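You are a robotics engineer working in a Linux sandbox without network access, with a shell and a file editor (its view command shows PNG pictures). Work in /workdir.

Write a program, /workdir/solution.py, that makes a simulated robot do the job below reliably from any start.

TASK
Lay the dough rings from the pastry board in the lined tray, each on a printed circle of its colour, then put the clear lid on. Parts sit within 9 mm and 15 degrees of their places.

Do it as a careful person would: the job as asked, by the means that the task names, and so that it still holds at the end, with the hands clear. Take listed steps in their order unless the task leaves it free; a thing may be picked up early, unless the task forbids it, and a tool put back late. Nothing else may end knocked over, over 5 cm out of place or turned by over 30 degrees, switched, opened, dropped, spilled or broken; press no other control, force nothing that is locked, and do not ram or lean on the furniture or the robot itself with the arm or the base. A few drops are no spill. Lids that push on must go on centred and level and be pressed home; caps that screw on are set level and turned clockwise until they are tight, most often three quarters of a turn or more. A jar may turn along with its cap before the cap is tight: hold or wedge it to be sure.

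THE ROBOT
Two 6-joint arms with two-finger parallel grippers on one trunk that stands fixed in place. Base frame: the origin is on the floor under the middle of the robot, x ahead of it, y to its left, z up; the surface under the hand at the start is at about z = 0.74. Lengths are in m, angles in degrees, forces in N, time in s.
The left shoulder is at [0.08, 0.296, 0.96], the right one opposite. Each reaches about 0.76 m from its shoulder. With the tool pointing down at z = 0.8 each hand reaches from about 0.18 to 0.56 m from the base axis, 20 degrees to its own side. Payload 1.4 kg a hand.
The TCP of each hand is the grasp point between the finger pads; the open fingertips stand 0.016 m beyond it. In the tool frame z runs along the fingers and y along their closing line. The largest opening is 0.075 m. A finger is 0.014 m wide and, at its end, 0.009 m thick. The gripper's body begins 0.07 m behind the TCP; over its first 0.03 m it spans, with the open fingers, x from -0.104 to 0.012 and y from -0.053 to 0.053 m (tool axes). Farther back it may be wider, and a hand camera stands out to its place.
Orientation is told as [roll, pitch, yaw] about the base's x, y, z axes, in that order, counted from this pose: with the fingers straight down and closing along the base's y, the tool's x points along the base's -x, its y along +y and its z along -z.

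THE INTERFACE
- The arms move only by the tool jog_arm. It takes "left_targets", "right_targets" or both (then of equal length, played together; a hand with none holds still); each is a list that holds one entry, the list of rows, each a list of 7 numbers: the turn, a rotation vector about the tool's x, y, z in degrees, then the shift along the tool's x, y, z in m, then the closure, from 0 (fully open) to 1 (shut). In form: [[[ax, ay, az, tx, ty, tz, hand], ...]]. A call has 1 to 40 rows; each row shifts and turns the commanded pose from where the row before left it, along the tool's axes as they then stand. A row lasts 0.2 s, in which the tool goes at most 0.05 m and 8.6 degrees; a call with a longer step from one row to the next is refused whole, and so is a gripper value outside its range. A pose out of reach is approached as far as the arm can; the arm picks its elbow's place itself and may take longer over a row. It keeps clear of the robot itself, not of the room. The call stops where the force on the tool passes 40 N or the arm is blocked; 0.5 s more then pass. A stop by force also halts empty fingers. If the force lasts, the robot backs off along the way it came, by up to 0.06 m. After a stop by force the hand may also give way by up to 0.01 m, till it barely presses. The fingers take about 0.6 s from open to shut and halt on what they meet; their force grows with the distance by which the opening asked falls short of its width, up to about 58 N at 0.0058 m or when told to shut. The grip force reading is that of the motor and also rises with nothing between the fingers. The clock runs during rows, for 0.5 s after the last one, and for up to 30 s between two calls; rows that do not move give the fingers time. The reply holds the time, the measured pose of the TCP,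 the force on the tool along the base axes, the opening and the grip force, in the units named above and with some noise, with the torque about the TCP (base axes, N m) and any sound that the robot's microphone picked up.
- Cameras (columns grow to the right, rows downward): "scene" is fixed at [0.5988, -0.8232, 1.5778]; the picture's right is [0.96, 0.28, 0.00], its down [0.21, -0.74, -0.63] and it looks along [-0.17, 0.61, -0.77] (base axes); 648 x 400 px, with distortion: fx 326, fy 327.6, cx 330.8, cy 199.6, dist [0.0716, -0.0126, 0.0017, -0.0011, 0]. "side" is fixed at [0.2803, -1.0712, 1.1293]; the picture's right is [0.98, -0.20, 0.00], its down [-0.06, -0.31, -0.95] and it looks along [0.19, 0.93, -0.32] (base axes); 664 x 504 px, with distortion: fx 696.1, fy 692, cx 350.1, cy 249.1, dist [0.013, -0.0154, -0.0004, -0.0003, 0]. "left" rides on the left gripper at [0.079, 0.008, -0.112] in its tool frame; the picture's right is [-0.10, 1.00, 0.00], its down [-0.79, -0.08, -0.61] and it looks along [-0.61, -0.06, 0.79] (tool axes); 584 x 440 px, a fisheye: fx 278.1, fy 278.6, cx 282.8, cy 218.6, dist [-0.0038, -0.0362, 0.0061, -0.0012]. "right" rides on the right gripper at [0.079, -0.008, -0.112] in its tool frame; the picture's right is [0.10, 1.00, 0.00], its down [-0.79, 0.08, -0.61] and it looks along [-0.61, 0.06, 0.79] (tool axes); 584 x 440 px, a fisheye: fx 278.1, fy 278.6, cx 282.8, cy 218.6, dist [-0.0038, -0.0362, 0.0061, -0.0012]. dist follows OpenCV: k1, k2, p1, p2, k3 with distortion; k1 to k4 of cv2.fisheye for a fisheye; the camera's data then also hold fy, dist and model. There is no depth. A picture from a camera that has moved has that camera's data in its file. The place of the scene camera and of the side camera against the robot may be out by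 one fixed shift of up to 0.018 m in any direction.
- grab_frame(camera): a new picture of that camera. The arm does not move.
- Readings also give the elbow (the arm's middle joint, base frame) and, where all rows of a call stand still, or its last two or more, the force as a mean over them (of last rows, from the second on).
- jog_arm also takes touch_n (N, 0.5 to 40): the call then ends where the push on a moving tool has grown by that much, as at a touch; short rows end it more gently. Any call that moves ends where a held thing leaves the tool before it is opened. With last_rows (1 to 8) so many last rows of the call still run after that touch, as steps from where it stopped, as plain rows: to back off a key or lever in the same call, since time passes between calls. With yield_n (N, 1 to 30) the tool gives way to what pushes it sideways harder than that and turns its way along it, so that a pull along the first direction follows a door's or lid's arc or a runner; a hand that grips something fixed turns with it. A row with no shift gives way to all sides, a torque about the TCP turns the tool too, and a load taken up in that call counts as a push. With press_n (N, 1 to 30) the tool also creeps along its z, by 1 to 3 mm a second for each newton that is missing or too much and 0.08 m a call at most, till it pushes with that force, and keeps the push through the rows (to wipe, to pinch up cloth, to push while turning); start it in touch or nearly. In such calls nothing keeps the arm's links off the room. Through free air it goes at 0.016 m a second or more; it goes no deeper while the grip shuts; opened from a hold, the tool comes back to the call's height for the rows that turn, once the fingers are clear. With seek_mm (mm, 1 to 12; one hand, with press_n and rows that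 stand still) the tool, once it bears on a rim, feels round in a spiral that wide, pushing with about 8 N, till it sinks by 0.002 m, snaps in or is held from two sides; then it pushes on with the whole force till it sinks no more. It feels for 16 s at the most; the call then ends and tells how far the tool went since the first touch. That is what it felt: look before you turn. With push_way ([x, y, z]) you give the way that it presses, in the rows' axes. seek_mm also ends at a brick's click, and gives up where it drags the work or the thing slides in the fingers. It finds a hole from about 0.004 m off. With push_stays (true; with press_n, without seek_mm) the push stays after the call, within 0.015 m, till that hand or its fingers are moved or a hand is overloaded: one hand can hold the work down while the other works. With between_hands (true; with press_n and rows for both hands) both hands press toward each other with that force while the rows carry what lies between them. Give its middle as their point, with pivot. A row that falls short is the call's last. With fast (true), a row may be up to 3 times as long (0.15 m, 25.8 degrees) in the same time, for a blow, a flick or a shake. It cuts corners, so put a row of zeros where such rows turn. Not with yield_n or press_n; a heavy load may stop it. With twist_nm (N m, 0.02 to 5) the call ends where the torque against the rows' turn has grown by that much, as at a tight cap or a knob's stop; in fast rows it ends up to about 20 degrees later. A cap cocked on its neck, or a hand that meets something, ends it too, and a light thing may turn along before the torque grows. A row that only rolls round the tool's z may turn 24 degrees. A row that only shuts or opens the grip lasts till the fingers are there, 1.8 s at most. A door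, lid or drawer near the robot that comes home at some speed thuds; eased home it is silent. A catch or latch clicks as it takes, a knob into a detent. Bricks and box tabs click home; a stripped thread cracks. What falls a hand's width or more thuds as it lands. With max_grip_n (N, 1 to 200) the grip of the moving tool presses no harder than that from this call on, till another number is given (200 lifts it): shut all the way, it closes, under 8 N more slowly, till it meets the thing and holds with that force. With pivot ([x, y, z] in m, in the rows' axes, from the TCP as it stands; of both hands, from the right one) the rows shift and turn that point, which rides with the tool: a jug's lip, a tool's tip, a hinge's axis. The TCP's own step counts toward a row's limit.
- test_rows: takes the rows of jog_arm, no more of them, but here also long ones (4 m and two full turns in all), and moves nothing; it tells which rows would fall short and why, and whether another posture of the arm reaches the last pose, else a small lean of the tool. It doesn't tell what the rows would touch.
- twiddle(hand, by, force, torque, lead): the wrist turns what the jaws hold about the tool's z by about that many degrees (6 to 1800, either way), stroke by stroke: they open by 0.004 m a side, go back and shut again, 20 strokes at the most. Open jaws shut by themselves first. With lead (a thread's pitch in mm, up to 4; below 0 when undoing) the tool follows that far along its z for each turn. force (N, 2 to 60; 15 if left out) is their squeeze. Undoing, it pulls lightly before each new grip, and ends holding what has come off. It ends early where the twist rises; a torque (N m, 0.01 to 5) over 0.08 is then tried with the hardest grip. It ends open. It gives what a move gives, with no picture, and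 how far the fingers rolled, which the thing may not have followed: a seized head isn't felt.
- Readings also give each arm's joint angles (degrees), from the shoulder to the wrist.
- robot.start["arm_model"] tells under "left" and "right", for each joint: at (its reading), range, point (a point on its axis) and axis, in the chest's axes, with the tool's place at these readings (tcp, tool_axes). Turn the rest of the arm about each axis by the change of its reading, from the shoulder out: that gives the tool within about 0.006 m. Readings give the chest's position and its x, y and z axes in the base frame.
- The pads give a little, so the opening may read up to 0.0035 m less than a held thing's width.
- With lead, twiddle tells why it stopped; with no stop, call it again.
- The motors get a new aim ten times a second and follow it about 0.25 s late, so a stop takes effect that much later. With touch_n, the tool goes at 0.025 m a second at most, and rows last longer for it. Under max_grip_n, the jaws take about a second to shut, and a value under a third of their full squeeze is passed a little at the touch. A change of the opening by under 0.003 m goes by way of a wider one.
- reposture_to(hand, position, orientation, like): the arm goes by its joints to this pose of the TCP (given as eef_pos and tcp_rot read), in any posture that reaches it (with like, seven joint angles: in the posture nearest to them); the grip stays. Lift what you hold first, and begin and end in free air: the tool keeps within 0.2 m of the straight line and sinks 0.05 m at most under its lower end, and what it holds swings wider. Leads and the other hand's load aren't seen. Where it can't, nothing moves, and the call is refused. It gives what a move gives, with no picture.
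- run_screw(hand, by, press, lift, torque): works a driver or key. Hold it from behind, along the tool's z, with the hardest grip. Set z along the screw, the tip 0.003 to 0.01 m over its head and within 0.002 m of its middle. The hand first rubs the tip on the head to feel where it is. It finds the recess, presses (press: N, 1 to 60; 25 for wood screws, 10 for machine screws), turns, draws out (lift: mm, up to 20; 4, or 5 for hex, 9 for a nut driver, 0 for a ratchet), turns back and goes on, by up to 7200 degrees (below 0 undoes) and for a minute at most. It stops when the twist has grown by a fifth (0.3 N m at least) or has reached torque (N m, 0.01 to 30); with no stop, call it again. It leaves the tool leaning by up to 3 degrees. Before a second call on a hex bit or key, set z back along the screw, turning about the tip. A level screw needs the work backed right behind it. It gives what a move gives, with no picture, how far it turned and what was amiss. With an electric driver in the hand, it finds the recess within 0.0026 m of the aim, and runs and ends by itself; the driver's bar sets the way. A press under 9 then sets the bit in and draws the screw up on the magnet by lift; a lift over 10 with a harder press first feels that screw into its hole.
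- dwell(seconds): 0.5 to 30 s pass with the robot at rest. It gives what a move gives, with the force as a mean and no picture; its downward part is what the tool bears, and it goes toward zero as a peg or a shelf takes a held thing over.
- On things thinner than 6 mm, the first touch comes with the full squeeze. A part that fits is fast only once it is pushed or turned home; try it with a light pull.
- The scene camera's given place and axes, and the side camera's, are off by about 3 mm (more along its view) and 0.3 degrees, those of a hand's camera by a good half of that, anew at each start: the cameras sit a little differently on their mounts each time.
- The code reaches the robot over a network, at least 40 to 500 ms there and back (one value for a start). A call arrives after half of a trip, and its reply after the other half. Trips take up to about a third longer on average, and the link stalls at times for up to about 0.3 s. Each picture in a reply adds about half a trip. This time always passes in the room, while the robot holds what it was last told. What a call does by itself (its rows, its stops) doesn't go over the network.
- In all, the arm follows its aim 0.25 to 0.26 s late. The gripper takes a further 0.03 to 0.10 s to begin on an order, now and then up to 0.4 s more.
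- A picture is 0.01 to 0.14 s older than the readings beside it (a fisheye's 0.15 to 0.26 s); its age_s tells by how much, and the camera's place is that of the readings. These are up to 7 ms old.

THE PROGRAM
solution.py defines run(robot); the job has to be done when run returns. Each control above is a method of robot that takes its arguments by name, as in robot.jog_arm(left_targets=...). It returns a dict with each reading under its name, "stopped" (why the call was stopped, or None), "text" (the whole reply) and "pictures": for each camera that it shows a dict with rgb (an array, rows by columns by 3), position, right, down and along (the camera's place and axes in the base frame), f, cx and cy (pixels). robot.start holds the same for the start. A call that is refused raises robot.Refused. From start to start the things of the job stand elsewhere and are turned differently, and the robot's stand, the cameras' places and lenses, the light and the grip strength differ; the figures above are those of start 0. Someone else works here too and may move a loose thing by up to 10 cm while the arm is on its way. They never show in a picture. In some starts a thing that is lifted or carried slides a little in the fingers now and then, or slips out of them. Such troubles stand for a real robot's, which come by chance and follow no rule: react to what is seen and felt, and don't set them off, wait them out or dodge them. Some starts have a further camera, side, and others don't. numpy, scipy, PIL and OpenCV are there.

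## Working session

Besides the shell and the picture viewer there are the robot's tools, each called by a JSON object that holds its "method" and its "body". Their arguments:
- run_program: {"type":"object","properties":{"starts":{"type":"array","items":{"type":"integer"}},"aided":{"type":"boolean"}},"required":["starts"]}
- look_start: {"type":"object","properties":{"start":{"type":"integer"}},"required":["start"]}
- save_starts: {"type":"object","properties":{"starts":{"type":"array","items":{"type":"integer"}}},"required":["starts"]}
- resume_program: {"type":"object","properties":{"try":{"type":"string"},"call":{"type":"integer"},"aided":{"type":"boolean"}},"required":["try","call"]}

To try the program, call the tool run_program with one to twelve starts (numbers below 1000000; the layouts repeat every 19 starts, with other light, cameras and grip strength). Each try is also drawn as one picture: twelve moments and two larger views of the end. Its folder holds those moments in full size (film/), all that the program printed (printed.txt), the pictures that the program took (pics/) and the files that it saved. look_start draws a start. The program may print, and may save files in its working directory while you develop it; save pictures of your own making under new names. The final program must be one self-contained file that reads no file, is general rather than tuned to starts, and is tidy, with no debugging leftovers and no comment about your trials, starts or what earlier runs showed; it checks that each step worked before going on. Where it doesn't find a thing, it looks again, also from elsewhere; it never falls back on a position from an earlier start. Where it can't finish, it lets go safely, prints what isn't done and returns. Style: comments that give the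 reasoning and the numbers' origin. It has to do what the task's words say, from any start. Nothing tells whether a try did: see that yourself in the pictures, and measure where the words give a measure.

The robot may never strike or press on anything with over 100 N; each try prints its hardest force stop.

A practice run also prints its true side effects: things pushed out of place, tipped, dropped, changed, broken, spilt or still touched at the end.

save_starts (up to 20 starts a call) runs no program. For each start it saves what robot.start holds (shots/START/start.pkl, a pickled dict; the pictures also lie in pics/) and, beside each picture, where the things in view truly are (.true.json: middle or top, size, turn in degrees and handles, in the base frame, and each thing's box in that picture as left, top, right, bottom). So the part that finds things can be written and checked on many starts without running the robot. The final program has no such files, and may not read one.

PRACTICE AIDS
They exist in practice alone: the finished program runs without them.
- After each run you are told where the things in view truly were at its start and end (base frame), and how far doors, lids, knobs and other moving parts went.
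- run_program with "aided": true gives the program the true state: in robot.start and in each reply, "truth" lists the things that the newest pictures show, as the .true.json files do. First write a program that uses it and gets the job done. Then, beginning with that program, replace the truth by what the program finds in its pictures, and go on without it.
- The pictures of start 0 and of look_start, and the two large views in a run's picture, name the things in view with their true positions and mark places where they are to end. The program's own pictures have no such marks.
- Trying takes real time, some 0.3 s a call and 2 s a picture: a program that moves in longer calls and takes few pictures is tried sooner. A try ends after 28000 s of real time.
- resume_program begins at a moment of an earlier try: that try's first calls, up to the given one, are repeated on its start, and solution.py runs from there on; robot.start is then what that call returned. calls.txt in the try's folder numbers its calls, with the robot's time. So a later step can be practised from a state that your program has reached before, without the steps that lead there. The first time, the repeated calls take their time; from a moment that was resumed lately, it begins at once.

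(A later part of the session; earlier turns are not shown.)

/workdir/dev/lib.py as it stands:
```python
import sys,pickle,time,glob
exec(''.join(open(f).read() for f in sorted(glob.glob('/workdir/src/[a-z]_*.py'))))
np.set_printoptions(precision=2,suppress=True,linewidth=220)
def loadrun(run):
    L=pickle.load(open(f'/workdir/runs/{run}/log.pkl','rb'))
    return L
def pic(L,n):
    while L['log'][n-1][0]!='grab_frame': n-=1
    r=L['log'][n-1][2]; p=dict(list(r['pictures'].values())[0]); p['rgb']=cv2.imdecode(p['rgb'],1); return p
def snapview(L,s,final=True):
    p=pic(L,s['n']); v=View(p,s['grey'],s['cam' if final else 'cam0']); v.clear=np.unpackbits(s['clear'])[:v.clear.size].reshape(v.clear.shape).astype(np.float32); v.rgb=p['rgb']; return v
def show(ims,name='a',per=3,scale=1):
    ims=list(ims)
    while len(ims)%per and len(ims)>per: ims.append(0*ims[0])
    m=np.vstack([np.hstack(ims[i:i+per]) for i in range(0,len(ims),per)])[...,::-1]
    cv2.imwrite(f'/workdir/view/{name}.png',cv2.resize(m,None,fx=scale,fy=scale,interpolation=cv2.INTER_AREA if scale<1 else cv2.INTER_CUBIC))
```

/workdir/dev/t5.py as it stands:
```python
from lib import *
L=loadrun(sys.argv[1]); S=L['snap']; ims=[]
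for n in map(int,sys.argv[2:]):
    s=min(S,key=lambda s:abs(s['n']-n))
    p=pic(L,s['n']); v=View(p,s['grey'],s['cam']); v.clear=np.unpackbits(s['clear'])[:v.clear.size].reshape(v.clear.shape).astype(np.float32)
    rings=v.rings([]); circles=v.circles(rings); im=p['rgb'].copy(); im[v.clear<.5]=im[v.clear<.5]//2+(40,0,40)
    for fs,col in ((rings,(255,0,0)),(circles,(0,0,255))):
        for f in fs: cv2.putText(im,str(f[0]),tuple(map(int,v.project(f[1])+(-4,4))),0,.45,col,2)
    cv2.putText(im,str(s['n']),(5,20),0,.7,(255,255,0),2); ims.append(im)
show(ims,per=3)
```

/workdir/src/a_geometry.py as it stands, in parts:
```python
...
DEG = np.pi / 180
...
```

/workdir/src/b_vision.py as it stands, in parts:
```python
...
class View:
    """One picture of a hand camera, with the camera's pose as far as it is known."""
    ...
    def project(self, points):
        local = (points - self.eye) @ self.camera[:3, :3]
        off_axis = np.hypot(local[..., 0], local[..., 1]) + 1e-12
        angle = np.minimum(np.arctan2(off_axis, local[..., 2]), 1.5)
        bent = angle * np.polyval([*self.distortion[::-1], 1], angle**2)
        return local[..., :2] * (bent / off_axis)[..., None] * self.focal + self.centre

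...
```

{"method": "run_program", "body": {"starts": [83,93,88,89,90,91,92,94,82,78], "aided": true}}

```text
start 83: the program ran to its end; ended at 790 s after 396 calls; force stops 0; side effects: none; picture: runs/016_start83/film.png
truly, at the start (base frame, m): lined tray middle [0.504, -0.204, 0.761], turned -91.0 degrees; plain dough ring middle [0.474, 0.353, 0.748], turned -16.0 degrees; plain dough ring middle [0.566, 0.025, 0.757], turned -58.0 degrees; plain dough ring middle [0.481, 0.151, 0.757], turned -27.0 degrees; plain dough ring middle [0.315, 0.078, 0.757], turned -5.0 degrees; plain dough ring middle [0.67, 0.079, 0.748], turned -136.0 degrees; cocoa dough ring middle [0.408, 0.223, 0.757], turned -2.0 degrees; cocoa dough ring middle [0.481, 0.006, 0.757], turned 107.0 degrees; cocoa dough ring middle [0.332, 0.195, 0.757], turned -168.0 degrees; cocoa dough ring middle [0.409, 0.078, 0.757], turned 132.0 degrees; cocoa dough ring middle [0.604, 0.24, 0.754], turned 28.0 degrees; pandan dough ring middle [0.279, -0.01, 0.753], turned 166.0 degrees; pandan dough ring middle [0.299, 0.305, 0.748], turned -82.0 degrees; pandan dough ring middle [0.553, 0.151, 0.757], turned -119.0 degrees; pandan dough ring middle [0.392, 0.338, 0.748], turned 100.0 degrees; pandan dough ring middle [0.747, -0.068, 0.748], turned 47.0 degrees
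truly, at the end (base frame, m): lined tray middle [0.503, -0.207, 0.761], turned -92.0 degrees; plain dough ring middle [0.445, -0.14, 0.752], turned -67.0 degrees; plain dough ring middle [0.623, -0.145, 0.752], turned -45.0 degrees; plain dough ring middle [0.504, -0.143, 0.752], turned -24.0 degrees; plain dough ring middle [0.561, -0.147, 0.752], turned 72.0 degrees; plain dough ring middle [0.388, -0.139, 0.752], turned -162.0 degrees; cocoa dough ring middle [0.443, -0.206, 0.752], turned -80.0 degrees; cocoa dough ring middle [0.564, -0.208, 0.752], turned 81.0 degrees; cocoa dough ring middle [0.502, -0.206, 0.752], turned 133.0 degrees; cocoa dough ring middle [0.621, -0.21, 0.752], turned 94.0 degrees; cocoa dough ring middle [0.383, -0.203, 0.752], turned -2.0 degrees; pandan dough ring middle [0.501, -0.266, 0.752], turned 143.0 degrees; pandan dough ring middle [0.44, -0.269, 0.752], turned -71.0 degrees; pandan dough ring middle [0.619, -0.275, 0.752], turned 157.0 degrees; pandan dough ring middle [0.56, -0.269, 0.752], turned -43.0 degrees; pandan dough ring middle [0.381, -0.27, 0.752], turned 83.0 degrees
212 Setback: a ring is not where it was
The rings lie on their circles and the lid is on.
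TRUE n 15 worst 5.3 mean 2.3 tray [-1. -3.]

start 93: the program ran to its end; ended at 1066 s after 510 calls; force stops 0; side effects: none; picture: runs/016_start93/film.png
truly, at the start (base frame, m): lined tray middle [0.385, -0.182, 0.761], turned -85.0 degrees; plain dough ring middle [0.237, 0.273, 0.757], turned 90.0 degrees; plain dough ring middle [0.29, 0.035, 0.757], turned 177.0 degrees; plain dough ring middle [0.357, 0.401, 0.748], turned 62.0 degrees; plain dough ring middle [0.265, 0.375, 0.748], turned -16.0 degrees; plain dough ring middle [0.453, 0.129, 0.757], turned -52.0 degrees; cocoa dough ring middle [0.308, 0.273, 0.757], turned -2.0 degrees; cocoa dough ring middle [0.381, 0.056, 0.757], turned 107.0 degrees; cocoa dough ring middle [0.189, 0.191, 0.755], turned -91.0 degrees; cocoa dough ring middle [0.309, 0.128, 0.757], turned 132.0 degrees; cocoa dough ring middle [0.46, 0.322, 0.755], turned 86.0 degrees; pandan dough ring middle [0.189, 0.116, 0.755], turned 128.0 degrees; pandan dough ring middle [0.669, 0.044, 0.748], turned 13.0 degrees; pandan dough ring middle [0.421, 0.238, 0.757], turned 33.0 degrees; pandan dough ring middle [0.309, 0.201, 0.757], turned 65.0 degrees; pandan dough ring middle [0.381, 0.129, 0.757], turned 40.0 degrees
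truly, at the end (base frame, m): lined tray middle [0.389, -0.184, 0.761], turned -85.0 degrees; plain dough ring middle [0.266, -0.13, 0.752], turned 111.0 degrees; plain dough ring middle [0.443, -0.112, 0.752], turned 158.0 degrees; plain dough ring middle [0.381, -0.121, 0.752], turned 12.0 degrees; plain dough ring middle [0.325, -0.125, 0.752], turned -123.0 degrees; plain dough ring middle [0.501, -0.109, 0.752], turned -52.0 degrees; cocoa dough ring middle [0.329, -0.187, 0.752], turned -15.0 degrees; cocoa dough ring middle [0.504, -0.174, 0.752], turned 74.0 degrees; cocoa dough ring middle [0.189, 0.191, 0.755], turned -91.0 degrees; cocoa dough ring middle [0.447, -0.18, 0.752], turned 101.0 degrees; cocoa dough ring middle [0.387, -0.186, 0.752], turned 52.0 degrees; pandan dough ring middle [0.188, 0.117, 0.755], turned 128.0 degrees; pandan dough ring middle [0.335, -0.253, 0.752], turned 8.0 degrees; pandan dough ring middle [0.394, -0.246, 0.752], turned -75.0 degrees; pandan dough ring middle [0.452, -0.243, 0.752], turned 16.0 degrees; pandan dough ring middle [0.51, -0.237, 0.752], turned 32.0 degrees
286 Setback: a ring is not where it was
432 Setback: the left arm stopped: left hand out of reach, approached as far as the arm can
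435 Setback: the left arm stopped: left hand out of reach, approached as far as the arm can
459 Setback: a ring is not where it was
604 Setback: a ring is not where it was
617 Setback: a ring is not where it was
630 Setback: a ring is not where it was
643 Setback: a ring is not where it was
656 Setback: a ring is not where it was
670 Setback: a ring is not where it was
684 Setback: a ring is not where it was
698 Setback: a ring is not where it was
712 Setback: a ring is not where it was
725 Setback: a ring is not where it was
739 Setback: a ring is not where it was
752 Setback: a ring is not where it was
766 Setback: a ring is not where it was
779 Setback: a ring is not where it was
793 Setback: a ring is not where it was
806 Setback: a ring is not where it was
819 Setback: a ring is not where it was
833 Setback: a ring is not where it was
847 Setback: a ring is not where it was
860 Setback: a ring is not where it was
874 Setback: a ring is not where it was
886 Setback: a ring is not where it was
900 Setback: a ring is not where it was
913 Setback: a ring is not where it was
926 Setback: a ring is not where it was
939 Setback: a ring is not where it was
953 Setback: a ring is not where it was
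966 Setback: a ring is not where it was
979 Setback: a ring is not where it was
992 Setback: a ring is not where it was
1005 Setback: a ring is not where it was
1018 Setback: a ring is not where it was
1032 Setback: a ring is not where it was
1045 Setback: a ring is not where it was
1058 Setback: a ring is not where it was
Not done: the rings are not all laid; the lid is not on
TRUE n 15 worst 394.1 mean 53.5 tray [ 4. -2.]

start 88: the program ran to its end; ended at 961 s after 475 calls; force stops 0; side effects: none; picture: runs/016_start88/film.png
truly, at the start (base frame, m): lined tray middle [0.595, -0.208, 0.761], turned -91.0 degrees; plain dough ring middle [0.731, 0.246, 0.748], turned 158.0 degrees; plain dough ring middle [0.459, 0.007, 0.757], turned -161.0 degrees; plain dough ring middle [0.591, 0.336, 0.748], turned -137.0 degrees; plain dough ring middle [0.53, 0.243, 0.757], turned -94.0 degrees; plain dough ring middle [0.569, -0.012, 0.757], turned 83.0 degrees; cocoa dough ring middle [0.458, 0.223, 0.757], turned -2.0 degrees; cocoa dough ring middle [0.724, -0.011, 0.748], turned 132.0 degrees; cocoa dough ring middle [0.388, 0.151, 0.757], turned 157.0 degrees; cocoa dough ring middle [0.459, 0.078, 0.757], turned 132.0 degrees; cocoa dough ring middle [0.604, 0.223, 0.757], turned 174.0 degrees; pandan dough ring middle [0.387, 0.007, 0.757], turned -69.0 degrees; pandan dough ring middle [0.366, 0.345, 0.748], turned -153.0 degrees; pandan dough ring middle [0.363, 0.234, 0.757], turned -119.0 degrees; pandan dough ring middle [0.779, 0.102, 0.748], turned -73.0 degrees; pandan dough ring middle [0.531, 0.079, 0.757], turned 40.0 degrees
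truly, at the end (base frame, m): lined tray middle [0.595, -0.208, 0.761], turned -91.0 degrees; plain dough ring middle [0.479, -0.14, 0.752], turned 114.0 degrees; plain dough ring middle [0.714, -0.146, 0.752], turned -160.0 degrees; plain dough ring middle [0.538, -0.143, 0.752], turned -174.0 degrees; plain dough ring middle [0.597, -0.145, 0.752], turned -111.0 degrees; plain dough ring middle [0.654, -0.143, 0.752], turned 86.0 degrees; cocoa dough ring middle [0.594, -0.208, 0.752], turned -57.0 degrees; cocoa dough ring middle [0.48, -0.208, 0.752], turned 3.0 degrees; cocoa dough ring middle [0.652, -0.21, 0.752], turned 93.0 degrees; cocoa dough ring middle [0.714, -0.213, 0.752], turned 85.0 degrees; cocoa dough ring middle [0.539, -0.206, 0.752], turned 113.0 degrees; pandan dough ring middle [0.711, -0.275, 0.752], turned -140.0 degrees; pandan dough ring middle [0.536, -0.269, 0.752], turned 169.0 degrees; pandan dough ring middle [0.593, -0.27, 0.752], turned -147.0 degrees; pandan dough ring middle [0.475, -0.27, 0.752], turned -117.0 degrees; pandan dough ring middle [0.652, -0.273, 0.752], turned 45.0 degrees
The rings lie on their circles and the lid is on.
TRUE n 15 worst 3.4 mean 1.8 tray [0. 0.]

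start 89: the program ran to its end; ended at 921 s after 432 calls; force stops 0; side effects: none; picture: runs/016_start89/film.png
truly, at the start (base frame, m): lined tray middle [0.482, -0.197, 0.761], turned -90.0 degrees; plain dough ring middle [0.315, 0.166, 0.757], turned 68.0 degrees; plain dough ring middle [0.48, -0.014, 0.757], turned 90.0 degrees; plain dough ring middle [0.43, 0.139, 0.757], turned -172.0 degrees; plain dough ring middle [0.337, 0.079, 0.757], turned -136.0 degrees; plain dough ring middle [0.674, 0.259, 0.748], turned -135.0 degrees; cocoa dough ring middle [0.408, 0.223, 0.757], turned -2.0 degrees; cocoa dough ring middle [0.755, 0.042, 0.748], turned -110.0 degrees; cocoa dough ring middle [0.323, 0.342, 0.748], turned 97.0 degrees; cocoa dough ring middle [0.413, 0.336, 0.748], turned -163.0 degrees; cocoa dough ring middle [0.571, -0.011, 0.757], turned 21.0 degrees; pandan dough ring middle [0.337, 0.007, 0.757], turned -69.0 degrees; pandan dough ring middle [0.554, 0.3, 0.748], turned -54.0 degrees; pandan dough ring middle [0.553, 0.151, 0.757], turned -119.0 degrees; pandan dough ring middle [0.654, -0.002, 0.748], turned 73.0 degrees; pandan dough ring middle [0.55, 0.076, 0.757], turned -6.0 degrees
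truly, at the end (base frame, m): lined tray middle [0.482, -0.198, 0.761], turned -90.0 degrees; plain dough ring middle [0.425, -0.135, 0.752], turned 53.0 degrees; plain dough ring middle [0.541, -0.133, 0.752], turned 106.0 degrees; plain dough ring middle [0.601, -0.133, 0.752], turned -180.0 degrees; plain dough ring middle [0.482, -0.133, 0.752], turned -150.0 degrees; plain dough ring middle [0.365, -0.133, 0.752], turned -172.0 degrees; cocoa dough ring middle [0.541, -0.199, 0.752], turned -27.0 degrees; cocoa dough ring middle [0.364, -0.197, 0.752], turned -138.0 degrees; cocoa dough ring middle [0.424, -0.201, 0.752], turned 49.0 degrees; cocoa dough ring middle [0.482, -0.198, 0.752], turned 94.0 degrees; cocoa dough ring middle [0.6, -0.197, 0.752], turned 1.0 degrees; pandan dough ring middle [0.599, -0.26, 0.752], turned -75.0 degrees; pandan dough ring middle [0.424, -0.262, 0.752], turned 108.0 degrees; pandan dough ring middle [0.484, -0.258, 0.752], turned -140.0 degrees; pandan dough ring middle [0.364, -0.263, 0.752], turned 51.0 degrees; pandan dough ring middle [0.542, -0.261, 0.752], turned 10.0 degrees
634 Setback: the right arm stopped: stopped in row 12 (right hand): the held thing left the tool; the commanded pose is now
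The rings lie on their circles and the lid is on.
TRUE n 15 worst 4.7 mean 1.5 tray [ 0. -1.]

start 90: the program ran to its end; ended at 847 s after 419 calls; force stops 0; side effects: none; picture: runs/016_start90/film.png
truly, at the start (base frame, m): lined tray middle [0.443, -0.196, 0.761], turned -89.0 degrees; plain dough ring middle [0.271, 0.336, 0.748], turned -13.0 degrees; plain dough ring middle [0.359, 0.007, 0.757], turned -161.0 degrees; plain dough ring middle [0.431, 0.151, 0.757], turned -27.0 degrees; plain dough ring middle [0.229, 0.126, 0.753], turned -6.0 degrees; plain dough ring middle [0.556, 0.31, 0.748], turned 80.0 degrees; cocoa dough ring middle [0.358, 0.223, 0.757], turned -2.0 degrees; cocoa dough ring middle [0.431, 0.006, 0.757], turned 107.0 degrees; cocoa dough ring middle [0.529, 0.047, 0.757], turned 62.0 degrees; cocoa dough ring middle [0.359, 0.078, 0.757], turned 132.0 degrees; cocoa dough ring middle [0.504, 0.223, 0.757], turned 174.0 degrees; pandan dough ring middle [0.287, 0.007, 0.757], turned -69.0 degrees; pandan dough ring middle [0.431, 0.223, 0.757], turned -94.0 degrees; pandan dough ring middle [0.503, 0.151, 0.757], turned -119.0 degrees; pandan dough ring middle [0.38, 0.351, 0.748], turned -42.0 degrees; pandan dough ring middle [0.705, 0.049, 0.748], turned -50.0 degrees
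truly, at the end (base frame, m): lined tray middle [0.445, -0.195, 0.761], turned -89.0 degrees; plain dough ring middle [0.384, -0.131, 0.752], turned -142.0 degrees; plain dough ring middle [0.561, -0.129, 0.752], turned -164.0 degrees; plain dough ring middle [0.504, -0.13, 0.752], turned -26.0 degrees; plain dough ring middle [0.325, -0.13, 0.752], turned -50.0 degrees; plain dough ring middle [0.444, -0.133, 0.752], turned 17.0 degrees; cocoa dough ring middle [0.385, -0.197, 0.752], turned -75.0 degrees; cocoa dough ring middle [0.563, -0.194, 0.752], turned 79.0 degrees; cocoa dough ring middle [0.445, -0.195, 0.752], turned 41.0 degrees; cocoa dough ring middle [0.504, -0.194, 0.752], turned 94.0 degrees; cocoa dough ring middle [0.327, -0.196, 0.752], turned 152.0 degrees; pandan dough ring middle [0.56, -0.257, 0.752], turned -87.0 degrees; pandan dough ring middle [0.446, -0.258, 0.752], turned -130.0 degrees; pandan dough ring middle [0.505, -0.258, 0.752], turned 153.0 degrees; pandan dough ring middle [0.325, -0.261, 0.752], turned -60.0 degrees; pandan dough ring middle [0.386, -0.26, 0.752], turned -74.0 degrees
409 Setback: the left arm stopped: left hand out of reach, approached as far as the arm can
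590 Setback: the right arm stopped: right hand out of reach, approached as far as the arm can
610 Setback: the left arm stopped: left hand out of reach, approached as far as the arm can
701 Setback: the right arm stopped: stopped in row 4 (right hand): the held thing left the tool; the commanded pose is now 
The rings lie on their circles and the lid is on.
TRUE n 15 worst 3.8 mean 1.6 tray [2. 1.]

start 91: the program ran to its end; ended at 871 s after 416 calls; force stops 0; side effects: none; picture: runs/016_start91/film.png
truly, at the start (base frame, m): lined tray middle [0.432, -0.204, 0.761], turned -88.0 degrees; plain dough ring middle [0.33, 0.348, 0.748], turned 116.0 degrees; plain dough ring middle [0.359, 0.007, 0.757], turned -161.0 degrees; plain dough ring middle [0.462, 0.103, 0.757], turned 3.0 degrees; plain dough ring middle [0.287, 0.079, 0.757], turned -136.0 degrees; plain dough ring middle [0.675, 0.156, 0.748], turned -115.0 degrees; cocoa dough ring middle [0.358, 0.223, 0.757], turned -2.0 degrees; cocoa dough ring middle [0.488, -0.008, 0.757], turned -53.0 degrees; cocoa dough ring middle [0.232, 0.158, 0.754], turned 177.0 degrees; cocoa dough ring middle [0.614, 0.287, 0.748], turned 57.0 degrees; cocoa dough ring middle [0.514, 0.188, 0.757], turned 144.0 degrees; pandan dough ring middle [0.247, -0.005, 0.757], turned 136.0 degrees; pandan dough ring middle [0.243, 0.311, 0.748], turned -122.0 degrees; pandan dough ring middle [0.448, 0.329, 0.748], turned -98.0 degrees; pandan dough ring middle [0.359, 0.151, 0.757], turned 65.0 degrees; pandan dough ring middle [0.679, -0.057, 0.748], turned -112.0 degrees
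truly, at the end (base frame, m): lined tray middle [0.434, -0.204, 0.761], turned -87.0 degrees; plain dough ring middle [0.37, -0.146, 0.752], turned 73.0 degrees; plain dough ring middle [0.549, -0.135, 0.752], turned -165.0 degrees; plain dough ring middle [0.43, -0.14, 0.752], turned 11.0 degrees; plain dough ring middle [0.49, -0.135, 0.752], turned -161.0 degrees; plain dough ring middle [0.314, -0.147, 0.752], turned -143.0 degrees; cocoa dough ring middle [0.49, -0.203, 0.752], turned -61.0 degrees; cocoa dough ring middle [0.55, -0.2, 0.752], turned -75.0 degrees; cocoa dough ring middle [0.313, -0.208, 0.752], turned -15.0 degrees; cocoa dough ring middle [0.374, -0.206, 0.752], turned 25.0 degrees; cocoa dough ring middle [0.431, -0.202, 0.752], turned 29.0 degrees; pandan dough ring middle [0.493, -0.265, 0.752], turned 8.0 degrees; pandan dough ring middle [0.377, -0.272, 0.752], turned -113.0 degrees; pandan dough ring middle [0.436, -0.268, 0.752], turned -143.0 degrees; pandan dough ring middle [0.555, -0.265, 0.752], turned -41.0 degrees; pandan dough ring middle [0.318, -0.273, 0.752], turned -78.0 degrees
297 Setback: the right arm stopped: stopped in row 19 (right hand): the held thing left the tool; the commanded pose is now
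The rings lie on their circles and the lid is on.
TRUE n 15 worst 4.3 mean 2.4 tray [2. 0.]

start 92: the program ran to its end; ended at 710 s after 364 calls; force stops 0; side effects: none; picture: runs/016_start92/film.png
truly, at the start (base frame, m): lined tray middle [0.42, -0.195, 0.761], turned -90.0 degrees; plain dough ring middle [0.228, 0.238, 0.753], turned -53.0 degrees; plain dough ring middle [0.345, -0.015, 0.757], turned 54.0 degrees; plain dough ring middle [0.431, 0.151, 0.757], turned -27.0 degrees; plain dough ring middle [0.287, 0.079, 0.757], turned -136.0 degrees; plain dough ring middle [0.503, 0.079, 0.757], turned -52.0 degrees; cocoa dough ring middle [0.347, 0.353, 0.748], turned 12.0 degrees; cocoa dough ring middle [0.633, 0.18, 0.748], turned 45.0 degrees; cocoa dough ring middle [0.288, 0.151, 0.757], turned 157.0 degrees; cocoa dough ring middle [0.458, 0.252, 0.757], turned -80.0 degrees; cocoa dough ring middle [0.658, -0.035, 0.748], turned -75.0 degrees; pandan dough ring middle [0.227, -0.021, 0.752], turned -164.0 degrees; pandan dough ring middle [0.469, 0.325, 0.748], turned -87.0 degrees; pandan dough ring middle [0.66, 0.316, 0.748], turned 63.0 degrees; pandan dough ring middle [0.359, 0.151, 0.757], turned 65.0 degrees; pandan dough ring middle [0.431, 0.079, 0.757], turned 40.0 degrees
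truly, at the end (base frame, m): lined tray middle [0.422, -0.198, 0.761], turned -91.0 degrees; plain dough ring middle [0.307, -0.13, 0.752], turned -7.0 degrees; plain dough ring middle [0.539, -0.136, 0.752], turned -32.0 degrees; plain dough ring middle [0.481, -0.131, 0.752], turned -60.0 degrees; plain dough ring middle [0.364, -0.135, 0.752], turned -141.0 degrees; plain dough ring middle [0.424, -0.135, 0.752], turned -49.0 degrees; cocoa dough ring middle [0.36, -0.198, 0.752], turned -33.0 degrees; cocoa dough ring middle [0.423, -0.194, 0.752], turned 13.0 degrees; cocoa dough ring middle [0.54, -0.2, 0.752], turned 123.0 degrees; cocoa dough ring middle [0.479, -0.199, 0.752], turned -132.0 degrees; cocoa dough ring middle [0.307, -0.195, 0.752], turned -79.0 degrees; pandan dough ring middle [0.361, -0.263, 0.752], turned -139.0 degrees; pandan dough ring middle [0.421, -0.261, 0.752], turned -138.0 degrees; pandan dough ring middle [0.305, -0.263, 0.752], turned 5.0 degrees; pandan dough ring middle [0.479, -0.263, 0.752], turned -42.0 degrees; pandan dough ring middle [0.535, -0.263, 0.752], turned 33.0 degrees
The rings lie on their circles and the lid is on.
TRUE n 15 worst 4.1 mean 2.3 tray [ 2. -3.]

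start 94: the program ran to its end; ended at 674 s after 364 calls; force stops 0; side effects: none; picture: runs/016_start94/film.png
truly, at the start (base frame, m): lined tray middle [0.436, -0.194, 0.761], turned -90.0 degrees; plain dough ring middle [0.343, 0.309, 0.748], turned 2.0 degrees; plain dough ring middle [0.442, -0.003, 0.757], turned 90.0 degrees; plain dough ring middle [0.431, 0.151, 0.757], turned -27.0 degrees; plain dough ring middle [0.287, 0.079, 0.757], turned -136.0 degrees; plain dough ring middle [0.503, 0.079, 0.757], turned -52.0 degrees; cocoa dough ring middle [0.358, 0.223, 0.757], turned -2.0 degrees; cocoa dough ring middle [0.59, 0.007, 0.748], turned -164.0 degrees; cocoa dough ring middle [0.288, 0.151, 0.757], turned 157.0 degrees; cocoa dough ring middle [0.246, 0.322, 0.748], turned -131.0 degrees; cocoa dough ring middle [0.504, 0.223, 0.757], turned 174.0 degrees; pandan dough ring middle [0.259, -0.006, 0.757], turned -134.0 degrees; pandan dough ring middle [0.541, 0.332, 0.748], turned 166.0 degrees; pandan dough ring middle [0.659, 0.124, 0.748], turned 15.0 degrees; pandan dough ring middle [0.359, 0.151, 0.757], turned 65.0 degrees; pandan dough ring middle [0.431, 0.079, 0.757], turned 40.0 degrees
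truly, at the end (base frame, m): lined tray middle [0.441, -0.19, 0.761], turned -89.0 degrees; plain dough ring middle [0.38, -0.128, 0.752], turned -47.0 degrees; plain dough ring middle [0.557, -0.123, 0.752], turned 97.0 degrees; plain dough ring middle [0.437, -0.127, 0.752], turned -65.0 degrees; plain dough ring middle [0.323, -0.13, 0.752], turned 174.0 degrees; plain dough ring middle [0.499, -0.125, 0.752], turned -41.0 degrees; cocoa dough ring middle [0.438, -0.19, 0.752], turned -112.0 degrees; cocoa dough ring middle [0.5, -0.188, 0.752], turned -161.0 degrees; cocoa dough ring middle [0.56, -0.189, 0.752], turned 125.0 degrees; cocoa dough ring middle [0.324, -0.192, 0.752], turned 163.0 degrees; cocoa dough ring middle [0.38, -0.188, 0.752], turned 148.0 degrees; pandan dough ring middle [0.501, -0.254, 0.752], turned -160.0 degrees; pandan dough ring middle [0.384, -0.256, 0.752], turned 125.0 degrees; pandan dough ring middle [0.325, -0.256, 0.752], turned -18.0 degrees; pandan dough ring middle [0.442, -0.256, 0.752], turned 39.0 degrees; pandan dough ring middle [0.559, -0.254, 0.752], turned 35.0 degrees
The rings lie on their circles and the lid is on.
TRUE n 15 worst 3.8 mean 1.6 tray [5. 4.]

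start 82: the program ran to its end; ended at 814 s after 417 calls; force stops 0; side effects: none; picture: runs/016_start82/film.png
truly, at the start (base frame, m): lined tray middle [0.52, -0.095, 0.761], turned -90.0 degrees; plain dough ring middle [0.387, 0.323, 0.757], turned 90.0 degrees; plain dough ring middle [0.459, 0.107, 0.757], turned -161.0 degrees; plain dough ring middle [0.489, 0.459, 0.748], turned 139.0 degrees; plain dough ring middle [0.358, 0.168, 0.757], turned -13.0 degrees; plain dough ring middle [0.539, 0.167, 0.757], turned 82.0 degrees; cocoa dough ring middle [0.627, 0.451, 0.748], turned 96.0 degrees; cocoa dough ring middle [0.568, 0.081, 0.757], turned 4.0 degrees; cocoa dough ring middle [0.388, 0.251, 0.757], turned 157.0 degrees; cocoa dough ring middle [0.459, 0.178, 0.757], turned 132.0 degrees; cocoa dough ring middle [0.748, 0.086, 0.748], turned -20.0 degrees; pandan dough ring middle [0.336, 0.084, 0.754], turned -93.0 degrees; pandan dough ring middle [0.504, 0.283, 0.757], turned 12.0 degrees; pandan dough ring middle [0.775, 0.372, 0.748], turned -4.0 degrees; pandan dough ring middle [0.715, 0.19, 0.748], turned 23.0 degrees; pandan dough ring middle [0.399, 0.461, 0.748], turned -32.0 degrees
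truly, at the end (base frame, m): lined tray middle [0.52, -0.095, 0.761], turned -90.0 degrees; plain dough ring middle [0.462, -0.031, 0.752], turned 33.0 degrees; plain dough ring middle [0.635, -0.033, 0.752], turned -176.0 degrees; plain dough ring middle [0.4, -0.03, 0.752], turned 90.0 degrees; plain dough ring middle [0.577, -0.034, 0.752], turned -69.0 degrees; plain dough ring middle [0.523, -0.035, 0.752], turned 49.0 degrees; cocoa dough ring middle [0.463, -0.097, 0.752], turned 36.0 degrees; cocoa dough ring middle [0.52, -0.097, 0.752], turned -8.0 degrees; cocoa dough ring middle [0.64, -0.094, 0.752], turned 117.0 degrees; cocoa dough ring middle [0.581, -0.094, 0.752], turned 110.0 degrees; cocoa dough ring middle [0.402, -0.093, 0.752], turned -37.0 degrees; pandan dough ring middle [0.637, -0.16, 0.752], turned -51.0 degrees; pandan dough ring middle [0.581, -0.157, 0.752], turned -17.0 degrees; pandan dough ring middle [0.404, -0.158, 0.752], turned -58.0 degrees; pandan dough ring middle [0.462, -0.161, 0.752], turned -17.0 degrees; pandan dough ring middle [0.52, -0.163, 0.752], turned -106.0 degrees
64 Setback: a ring is not where it was
531 Setback: the fingers don't get down beside a ring
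The rings lie on their circles and the lid is on.
TRUE n 15 worst 5.2 mean 2.6 tray [0. 0.]

start 78: the program ran to its end; ended at 729 s after 358 calls; force stops 0; side effects: none; picture: runs/016_start78/film.png
truly, at the start (base frame, m): lined tray middle [0.53, -0.104, 0.761], turned -92.0 degrees; plain dough ring middle [0.387, 0.323, 0.757], turned 90.0 degrees; plain dough ring middle [0.459, 0.107, 0.757], turned -161.0 degrees; plain dough ring middle [0.531, 0.251, 0.757], turned -27.0 degrees; plain dough ring middle [0.387, 0.179, 0.757], turned -136.0 degrees; plain dough ring middle [0.659, 0.134, 0.753], turned 111.0 degrees; cocoa dough ring middle [0.458, 0.323, 0.757], turned -2.0 degrees; cocoa dough ring middle [0.542, 0.113, 0.757], turned 161.0 degrees; cocoa dough ring middle [0.388, 0.251, 0.757], turned 157.0 degrees; cocoa dough ring middle [0.493, 0.442, 0.748], turned 167.0 degrees; cocoa dough ring middle [0.7, 0.351, 0.748], turned 29.0 degrees; pandan dough ring middle [0.387, 0.107, 0.757], turned -69.0 degrees; pandan dough ring middle [0.531, 0.323, 0.757], turned -94.0 degrees; pandan dough ring middle [0.575, 0.431, 0.748], turned 174.0 degrees; pandan dough ring middle [0.4, 0.47, 0.748], turned 58.0 degrees; pandan dough ring middle [0.636, 0.241, 0.757], turned -177.0 degrees
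truly, at the end (base frame, m): lined tray middle [0.53, -0.104, 0.761], turned -92.0 degrees; plain dough ring middle [0.474, -0.038, 0.752], turned 41.0 degrees; plain dough ring middle [0.647, -0.042, 0.752], turned 170.0 degrees; plain dough ring middle [0.53, -0.04, 0.752], turned -68.0 degrees; plain dough ring middle [0.592, -0.041, 0.752], turned -154.0 degrees; plain dough ring middle [0.417, -0.037, 0.752], turned 86.0 degrees; cocoa dough ring middle [0.528, -0.102, 0.752], turned -46.0 degrees; cocoa dough ring middle [0.647, -0.107, 0.752], turned 122.0 degrees; cocoa dough ring middle [0.59, -0.105, 0.752], turned 124.0 degrees; cocoa dough ring middle [0.472, -0.101, 0.752], turned 118.0 degrees; cocoa dough ring middle [0.412, -0.099, 0.752], turned 17.0 degrees; pandan dough ring middle [0.645, -0.171, 0.752], turned -84.0 degrees; pandan dough ring middle [0.588, -0.167, 0.752], turned -127.0 degrees; pandan dough ring middle [0.472, -0.165, 0.752], turned 128.0 degrees; pandan dough ring middle [0.409, -0.163, 0.752], turned 4.0 degrees; pandan dough ring middle [0.53, -0.164, 0.752], turned 138.0 degrees
The rings lie on their circles and the lid is on.
TRUE n 15 worst 4.8 mean 2.2 tray [0. 0.]
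```

```bash
cd /workdir; grep -E "PICK|DRAW|SETB|SURV|plan|[+-][012]\[" runs/016_start93/events.txt | cut -c1-170 | awk '$2>400 && $2<720' | head -70
```

```text
220   432 SETBACK the left arm stopped: left hand out of reach, approached as far as the arm can
222   435 SETBACK the left arm stopped: left hand out of reach, approached as far as the arm can
222   435 plan 1 1.1s -11.1
232   450   see l (7, 7) 14 T [-0.   0.   0.1] -1[406.  80. 757.]
234   454   see l (7, 8) 15 T [-0.   0.5 -0.3] +1[ 334. -184.  752.]
234   454 plan 4 1.4s -12.4
234   454 PICK left pandan [192. 116. 754.] cost 1.7 yaw/tilt 0 0 open 67
236   459   see l (5, 5) 13 T [-0.2  0.2 -0.4] -1[196. 192. 756.] -2[192. 116. 754.] ~1[-0.1 -3.  -2.1]
236   459 SETBACK a ring is not where it was
240   466   see l (2, 4) 15 T [ 0.3 -0.3  0.3] +1[196. 192. 748.] +2[194. 116. 748.]
240   466 plan 4 7.7s -10.6
240   466 DRAW left [675.5  42.1 746.8] to [622.   64.5 756.8] 0.02 [-22.7 136.  -90. ] [-22.7 140.  -90. ] [18.3 71.5 54.2 13.1 87.  84.4]
249   495 plan 4 1.1s -12.0
249   495 PICK left pandan [628.  62. 747.] cost 2.0 yaw/tilt -23 37 open 73
266   526 plan 4 1.0s -17.4
266   526 PICK right pandan [404.  80. 757.] cost 2.4 yaw/tilt 48 24 open 73
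282   561 plan 3 1.8s -7.3
282   561 PICK left plain [243. 275. 758.] cost 8.3 yaw/tilt -62 6 open 73
300   598 plan 2 1.4s -1.0
300   598 PICK left pandan [193. 117. 748.] cost 8.2 yaw/tilt 0 0 open 57
302   604   see l (8, 8) 13 T [ 0.2  0.5 -0.2] -1[196. 193. 748.] -2[193. 117. 748.]
302   604 SETBACK a ring is not where it was
306   611   see l (0, 2) 15 T [0. 0. 0.] +1[195. 194. 748.] +2[193. 118. 748.]
306   611 plan 2 1.3s -1.4
306   611 PICK left pandan [193. 118. 748.] cost 7.8 yaw/tilt 0 0 open 57
308   617   see l (7, 7) 13 T [-0.1  0.2 -0.1] -1[195. 194. 748.] -2[193. 118. 748.]
308   617 SETBACK a ring is not where it was
312   624   see l (0, 2) 15 T [0. 0. 0.] +1[195. 193. 748.] +2[192. 117. 748.]
312   624 plan 2 1.8s -1.4
312   624 PICK left pandan [192. 117. 748.] cost 7.8 yaw/tilt 0 0 open 57
314   630   see l (7, 7) 13 T [-0.   0.1  0. ] -1[195. 193. 748.] -2[192. 117. 748.]
314   630 SETBACK a ring is not where it was
318   638   see l (0, 2) 15 T [0. 0. 0.] +1[196. 194. 748.] +2[193. 118. 748.]
318   638 plan 2 1.3s -1.4
318   638 PICK left pandan [193. 118. 748.] cost 7.8 yaw/tilt 0 0 open 57
320   643   see l (7, 7) 13 T [-0.4  0.  -0. ] -1[196. 194. 748.] -2[193. 118. 748.]
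320   643 SETBACK a ring is not where it was
324   650   see l (0, 2) 15 T [0. 0. 0.] +1[196. 194. 748.] +2[193. 117. 748.]
324   650 plan 2 1.3s -1.3
324   650 PICK left pandan [193. 117. 748.] cost 7.8 yaw/tilt 0 0 open 57
326   656   see l (7, 7) 13 T [-0.2  0.1 -0.1] -1[196. 194. 748.] -2[193. 117. 748.]
326   656 SETBACK a ring is not where it was
330   664   see l (0, 2) 15 T [0. 0. 0.] +1[196. 194. 748.] +2[193. 118. 748.]
330   664 plan 2 1.9s -1.3
330   664 PICK left pandan [193. 118. 748.] cost 7.8 yaw/tilt 0 0 open 57
332   670   see l (7, 7) 13 T [-0.1  0.  -0. ] -1[196. 194. 748.] -2[193. 118. 748.]
332   670 SETBACK a ring is not where it was
336   678   see l (0, 2) 15 T [0. 0. 0.] +1[195. 194. 748.] +2[193. 117. 748.]
336   678 plan 2 1.8s -1.3
336   678 PICK left pandan [193. 117. 748.] cost 7.8 yaw/tilt 0 0 open 57
338   684   see l (7, 7) 13 T [ 0.1 -0.   0. ] -1[195. 194. 748.] -2[193. 117. 748.]
338   684 SETBACK a ring is not where it was
342   691   see l (0, 2) 15 T [0. 0. 0.] +1[196. 194. 748.] +2[193. 117. 748.]
342   691 plan 2 2.0s -1.3
342   691 PICK left pandan [193. 117. 748.] cost 7.9 yaw/tilt 0 0 open 57
344   698   see l (7, 7) 13 T [ 0.1  0.1 -0. ] -1[196. 194. 748.] -2[193. 117. 748.]
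344   698 SETBACK a ring is not where it was
348   705   see l (0, 2) 15 T [0. 0. 0.] +1[196. 194. 748.] +2[193. 118. 748.]
348   705 plan 2 1.8s -1.3
348   705 PICK left pandan [193. 118. 748.] cost 7.8 yaw/tilt 0 0 open 57
350   712   see l (7, 7) 13 T [ 0.1 -0.   0. ] -1[196. 194. 748.] -2[193. 118. 748.]
350   712 SETBACK a ring is not where it was
354   719   see l (0, 2) 15 T [0. 0. 0.] +1[196. 194. 748.] +2[193. 118. 748.]
354   719 plan 2 1.4s -1.3
354   719 PICK left pandan [193. 118. 748.] cost 7.8 yaw/tilt 0 0 open 57
```

```bash
cd /workdir/dev; python3 - <<'E'
from lib import *
for run in ('016_start93','016_start90'):
    L=loadrun(run)
    for i,(n,k,r) in enumerate(L['log']):
        key=[x for x in r if 'out of reach' in x]
        if key:
            hand=key[0].split()[0]; side=1 if hand=='right' else -1
            m=[m for m in L['moves'] if m['n']<i+1 and m['hand']==hand][-1]
            print(run,i+1,key,r[key[0]],len(list(k.values())[0][0]),r[hand+'_joint angles'],r[hand+'_eef_pos'],'prev cmd',m['cmd']/DEG)
E
```

```text
016_start93 220 ['left hand out of reach, approached as far as the arm can'] row 1 (row 1: the arm can't take that pose from this posture; short by 0.0 m and 3.0 degrees) 2 [61.7, 68.5, 0.0, 47.3, 45.6, 99.2, 21.2] [0.3309, -0.1788, 0.7625] prev cmd [61.58 66.   47.08 45.52 99.07 21.9 ]
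016_start93 222 ['left hand out of reach, approached as far as the arm can'] row 5 (row 5: the arm can't take that pose from this posture; short by 0.011 m and 0.0 degrees) 6 [61.6, 70.7, 0.0, 16.7, 69.7, 99.1, 21.1] [0.3394, -0.1936, 0.88] prev cmd [61.58 66.   47.08 45.52 99.07 21.9 ]
016_start90 210 ['left hand out of reach, approached as far as the arm can'] row 3 (row 3: the arm would meet the robot's body; short by 0.011 m and 0.0 degrees) 7 [35.5, -5.5, 0.0, 147.7, 20.8, 64.2, -49.9] [0.2266, 0.1292, 0.8297] prev cmd [ 36.05  -4.85 148.19  20.49  63.02 -51.04]
016_start90 291 ['right hand out of reach, approached as far as the arm can'] row 5 (row 5: the arm would meet the robot's body; short by 0.011 m and 0.0 degrees) 7 [60.9, 37.2, 0.0, 98.8, 25.0, 62.4, -49.9] [0.2342, 0.1101, 0.8019] prev cmd [ 61.22  35.62  95.53  29.09  61.66 -50.56]
016_start90 297 ['left hand out of reach, approached as far as the arm can'] row 4 (row 4: the arm would meet the robot's body; short by 0.014 m and 0.0 degrees) 7 [46.1, 4.8, 0.0, 139.0, 25.2, 85.3, -13.2] [0.2234, 0.1252, 0.8165] prev cmd [ 46.51   3.22 137.99  28.19  84.53 -14.1 ]
```

```bash
cd /workdir/dev; OMP_NUM_THREADS=1 python3 t5.py 016_start93 236 302 306; cd ..; awk '$1>=200 && $1<=234' runs/016_start93/events.txt | cut -c1-150;  awk '$1>=200 && $1<=215 || $1>=283 && $1<=303' runs/016_start90/events.txt | grep -v inhand | cut -c1-150
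```

```text
200   394   inhand (array([-5.4, -2.7, 15.5]), np.float64(0.35)) -> [-0.2  0.4 10. ]
200   394   see l (4, 4) 14 T [ 0.4 -0.4  0.5]
201   397   trim [-0.2  1.5 -0.7] -> [-0.2  1.5 -0.7] 0
202   398   grip 0.0591 0.0 at [ 329.7 -125.9  758.3]
204   400   see l (11, 11) 15 T [-0.2  0.8 -1.4] ~0[ 0.3  3.2 -0.2] ~2[-0.2  2.7  1.2]
204   400   laid off [-0.3 -6.3  0.4]
204   400 plan 5 1.5s -16.2
204   400 PICK left cocoa [314. 275. 757.] cost 4.0 yaw/tilt -24 24 open 73
206   407   see l (3, 4) 15 T [-0.8 -0.1 -0.4]
208   409   see l (2, 2) 15 T [ 0.3 -0.   0.4]
209   412   trim [-0.3  0.8  0.7] -> [-0.3  0.8  0.7] 0
211   416   grip 0.0496 6.2 at [314.1 274.8 754.8]
211   416   held [-0.6 -0.   6.7] 24
211   416 LAY [ 335. -187.  752.] 0.003 cost 3.6 yaw/tilt -37 24 open 60
213   421   inhand (array([-1.1,  0.3, 10.2]), np.float64(0.65)) -> [0.3 0.5 8.2]
213   421   see l (8, 8) 14 T [ 0.3  0.1 -0.5] ~0[-1.3  1.6  2.5]
215   424   inhand (array([-1.6,  0.2, 11.5]), np.float64(0.62)) -> [0.5 0.2 8.4]
215   424   see l (5, 5) 14 T [ 0.  -0.  -0.3]
219   431   trim [-0.2  0.1 -4.2] -> [-0.3  0.9 -1.7] 3
220   432 SETBACK the left arm stopped: left hand out of reach, approached as far as the arm can
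222   435 SETBACK the left arm stopped: left hand out of reach, approached as far as the arm can
222   435 plan 1 1.1s -11.1
222   435 LAY [405.  80. 757.] 0.003 cost 0.5 yaw/tilt -3 24 open 73
226   442   inhand None -> [0.5 0.2 8.4]
226   442   see l (6, 6) 14 T [-0.   0.7  0. ]
228   444   inhand None -> [0.5 0.2 8.4]
228   444   see l (0, 0) 14 T [0. 0. 0.]
229   446   trim [ 0.9 -0.2  2.1] -> [ 0.9 -0.2  2.1] 0
230   448   grip 0.073 0.1 at [406.6  79.5 761.4]
232   450   see l (7, 7) 14 T [-0.   0.   0.1] -1[406.  80. 757.]
232   450   laid off lost
234   454   see l (7, 8) 15 T [-0.   0.5 -0.3] +1[ 334. -184.  752.]
234   454 plan 4 1.4s -12.4
234   454 PICK left pandan [192. 116. 754.] cost 1.7 yaw/tilt 0 0 open 67
201   388   see r (6, 6) 14 T [ 0.1 -0.1  0.2]
203   391   trim [-1.7 -0.8  0.6] -> [-0.9  0.3  1.1] 1
204   393   grip 0.0723 0.1 at [ 396.2 -191.   758.5]
206   395   see r (11, 11) 15 T [ 0.5 -0.1  0.3] ~2[-2.3  3.9 -0.7]
206   395   laid off [-5.3 -2.2 -0.5]
206   395 plan 5 2.0s -19.2
206   395 PICK left plain [233. 129. 755.] cost 3.7 yaw/tilt -93 30 open 73
209   407   see l (1, 1) 15 T [ 0.5 -0.8  1.1]
210   409 SETBACK the left arm stopped: left hand out of reach, approached as far as the arm can
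212   412 plan 5 2.2s -17.3
212   412 PICK left plain [270. 340. 750.] cost 6.3 yaw/tilt 83 37 open 73
284   575   see r (6, 6) 14 T [-0.1  0.1 -0.3]
285   577   trim [ 0.3 -0.4  0.6] -> [ 0.3 -0.4  0.6] 0
286   578   grip 0.058 0.0 at [ 400.  -248.7  758.7]
288   580   see r (10, 10) 15 T [-0.4  0.3 -0.5] ~2[-2.2 -3.1 -0.2] ~1[-0.9 -2.9 -0.3] ~2[-2.1 -2.6 -0.6]
288   580   laid off [-3.7 -4.2 -0.6]
288   580 plan 2 1.7s -10.4
288   580 PICK right plain [233. 129. 755.] cost 6.8 yaw/tilt 116 34 open 73
290   588   see r (1, 1) 15 T [0.3 0.9 1.1]
291   590 SETBACK the right arm stopped: right hand out of reach, approached as far as the arm can
293   593 plan 2 2.8s -6.0
293   593 PICK left plain [233. 129. 755.] cost 7.5 yaw/tilt -63 12 open 73
296   608   see l (1, 1) 15 T [-0.  -0.1  0. ]
297   610 SETBACK the left arm stopped: left hand out of reach, approached as far as the arm can
299   613 plan 2 3.3s -5.1
299   613 PICK left pandan [381. 358. 746.] cost 6.6 yaw/tilt -26 -18 open 73
303   622   see l (2, 2) 15 T [-0.1 -0.3  0.8]
```

View /workdir/view/a.png

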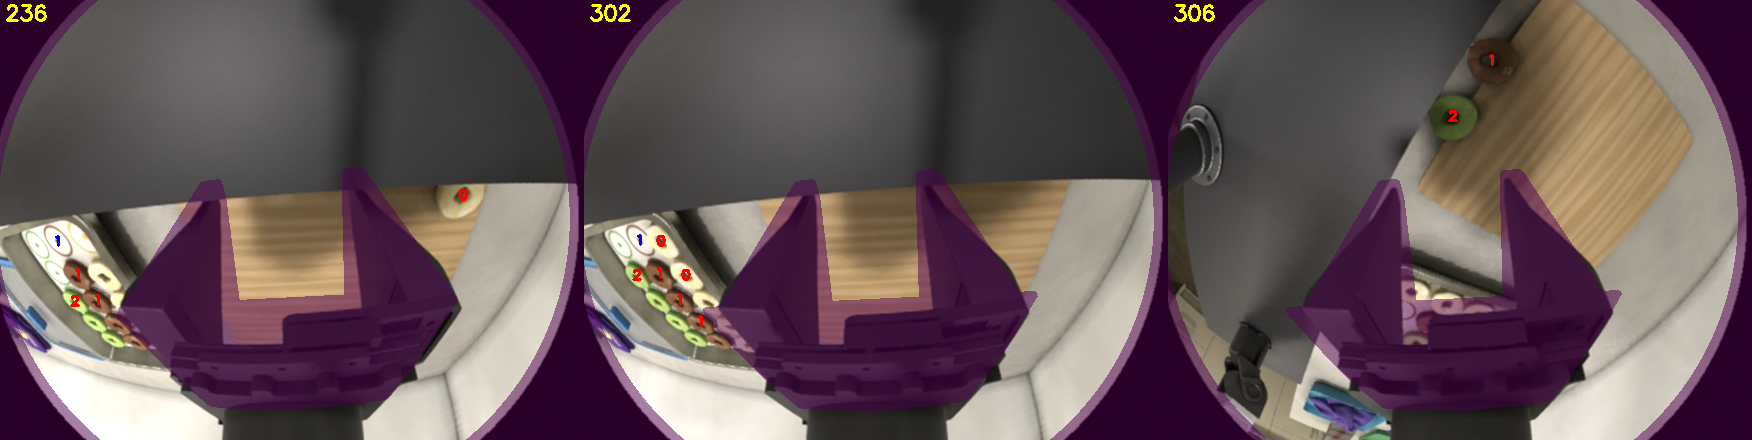

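```bash
cd /workdir/dev; python3 - <<'E'
from lib import *
L=loadrun('016_start93')
M={m['n']:m for m in L['moves']}
for i in range(213,226):
    n,k,r=L['log'][i-1]
    if n=='grab_frame': continue
    rows=np.array(k['left_targets'][0]) if 'left_targets' in k else None
    print(i,n,None if rows is None else (len(rows),rows[:,:3].sum(0),rows[:,3:6].sum(0)*1000),r['left_joint angles'],r['left_eef_pos'],r['left_force'],r['left_opening'],M[i]['cmd']/DEG if i in M else '')
print(L['log'][219][2]['text'][:900])
E
```

```text
214 jog_arm (7, array([0.01, 0.11, 1.77]), array([19.58, -1.95, 48.58])) [61.7, 66.3, 0.0, 47.5, 47.7, 99.7, 20.6] [0.3307, -0.1763, 0.7812] [-1.2, 3.3, 1.7] 0.0496 [ 62.06  67.61  47.82  46.52 100.3   20.05]
216 jog_arm (5, array([ 1.32,  0.33, -0.64]), array([ 8.02, -5.11, 18.01])) [61.8, 68.5, 0.0, 48.0, 44.5, 99.3, 20.7] [0.3308, -0.18, 0.76] [0.6, -0.5, 3.5] 0.0496 [62.07 69.11 49.4  43.27 98.96 20.67]
217 jog_arm (4, array([ 0.18, -2.13,  0.07]), array([-20.82,   2.69, -28.8 ])) [61.7, 68.4, 0.0, 47.9, 44.6, 99.4, 20.7] [0.3318, -0.1797, 0.7612] [2.3, -3.0, -2.6] 0.0496 [61.72 66.22 47.55 45.87 99.42 19.94]
218 jog_arm (4, array([ 0.86,  0.2 , -0.84]), array([-0.25, -2.27, -1.57])) [61.7, 68.5, 0.0, 47.6, 45.5, 99.1, 20.7] [0.3303, -0.1783, 0.7617] [0.7, 1.0, -2.4] 0.0496 [61.62 66.01 47.61 45.89 98.51 20.67]
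219 jog_arm (4, array([-0.21, -1.03, -1.41]), array([-5.47, -0.64, -1.17])) [61.7, 68.4, 0.0, 47.4, 45.5, 99.2, 21.2] [0.3307, -0.1793, 0.7634] [2.4, -3.5, -3.3] 0.0496 [61.58 66.   47.08 45.52 99.07 21.9 ]
220 jog_arm (2, array([0., 0., 0.]), array([0., 0., 0.])) [61.7, 68.5, 0.0, 47.3, 45.6, 99.2, 21.2] [0.3309, -0.1788, 0.7625] [-0.5, 2.9, -0.2] 0.0598 
221 dwell None [61.7, 68.5, 0.0, 47.3, 45.6, 99.2, 21.2] [0.331, -0.1789, 0.7626] [-1.3, 2.8, -0.3] 0.0598 
222 jog_arm (6, array([ 0.87, -2.38, -0.5 ]), array([-41.79,  -0.14, -87.24])) [61.6, 70.7, 0.0, 16.7, 69.7, 99.1, 21.1] [0.3394, -0.1936, 0.88] [-1.9, 2.6, 0.7] 0.0598 
223 jog_arm (2, array([-0.73,  1.76,  0.22]), array([8.71, 3.2 , 5.74])) [61.6, 72.0, 0.0, 16.6, 71.3, 99.2, 21.1] [0.3355, -0.1859, 0.8671] [0.4, 0.2, -0.1] 0.0598 
224 reposture_to None [61.5, 72.5, 0.0, 18.0, 71.1, 99.1, 21.1] [0.3342, -0.1817, 0.8557] [1.6, -2.9, -2.5] 0.0598 
225 jog_arm (13, array([-14.87,   0.3 , -31.87]), array([ 59.04, 284.54,  19.46])) [34.4, 28.3, 0.0, 104.4, 29.4, 102.5, 27.3] [0.4013, 0.0859, 0.8296] [4.2, -4.3, -1.8] 0.0598 [ 34.13  26.69 105.29  28.52 103.09  28.07]
time_s: 432.0
left_eef_pos: [0.3309, -0.1788, 0.7625]
left_tcp_rot: [1.6, -20.6, -39.3]
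left_force: [-0.5, 2.9, -0.2]
left_mean force: [-0.98, 1.78, 0.16]
left_moment: [-0.06, -0.01, -0.03]
left_opening: 0.0598
left_grip_force: 0.1
left_joint angles: [61.7, 68.5, 0.0, 47.3, 45.6, 99.2, 21.2]
left_elbow: [0.1883, 0.0659, 1.0542]
left hand out of reach, approached as far as the arm can: row 1 (row 1: the arm can't take that pose from this posture; short by 0.0 m and 3.0 degrees)
right_eef_pos: [0.2936, -0.4378, 1.1303]
right_tcp_rot: [0.5, -25.9, -28.3]
right_force: [-0.4, 1.5, -1.1]
right_mean force: [-1.1, 1.13, -1.69]
right_moment: [-0.04, -0.04, -0.1]
right_opening: 0.0601
right_grip_force: 0.0
right_joint angles: [-31.2, -4.8, 0.0, 74.1, 84.9, 88.2, -2.6]
right_elbow: [0.0551, -0.298, 1.22]
left joints allow a turn about the tool's z of: [140.0, -90.0]
chest position: [-0.0001, 0.0001
```

```bash
cd /workdir/dev; cat > t10.py <<'E'
from lib import *
L=loadrun('016_start93'); S=L['snap']; ims=[]
for n in (236,306,11,13):
    s=min(S,key=lambda s:abs(s['n']-n)); p=pic(L,s['n']); v=View(p,s['grey'],s['cam']); im=p['rgb'].copy(); print(s['n'],v.eye)
    for (x,z),col in (((.15,.85),(255,0,0)),((.165,.85),(0,255,0)),((.18,.82),(0,128,255)),((.15,.88),(255,255,0))):
        P=np.c_[np.full(60,x),np.linspace(-.4,.4,60),np.full(60,z)]
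        for u in v.project(P): cv2.circle(im,tuple(map(int,u)),1,col,-1)
    ims.append(im)
show(ims[:2],per=2)
E
python3 t10.py
```

```text
236 [0.11 0.12 0.94]
306 [0.17 0.16 1.05]
11 [ 0.29 -0.05  1.02]
13 [ 0.25 -0.08  1.04]
```

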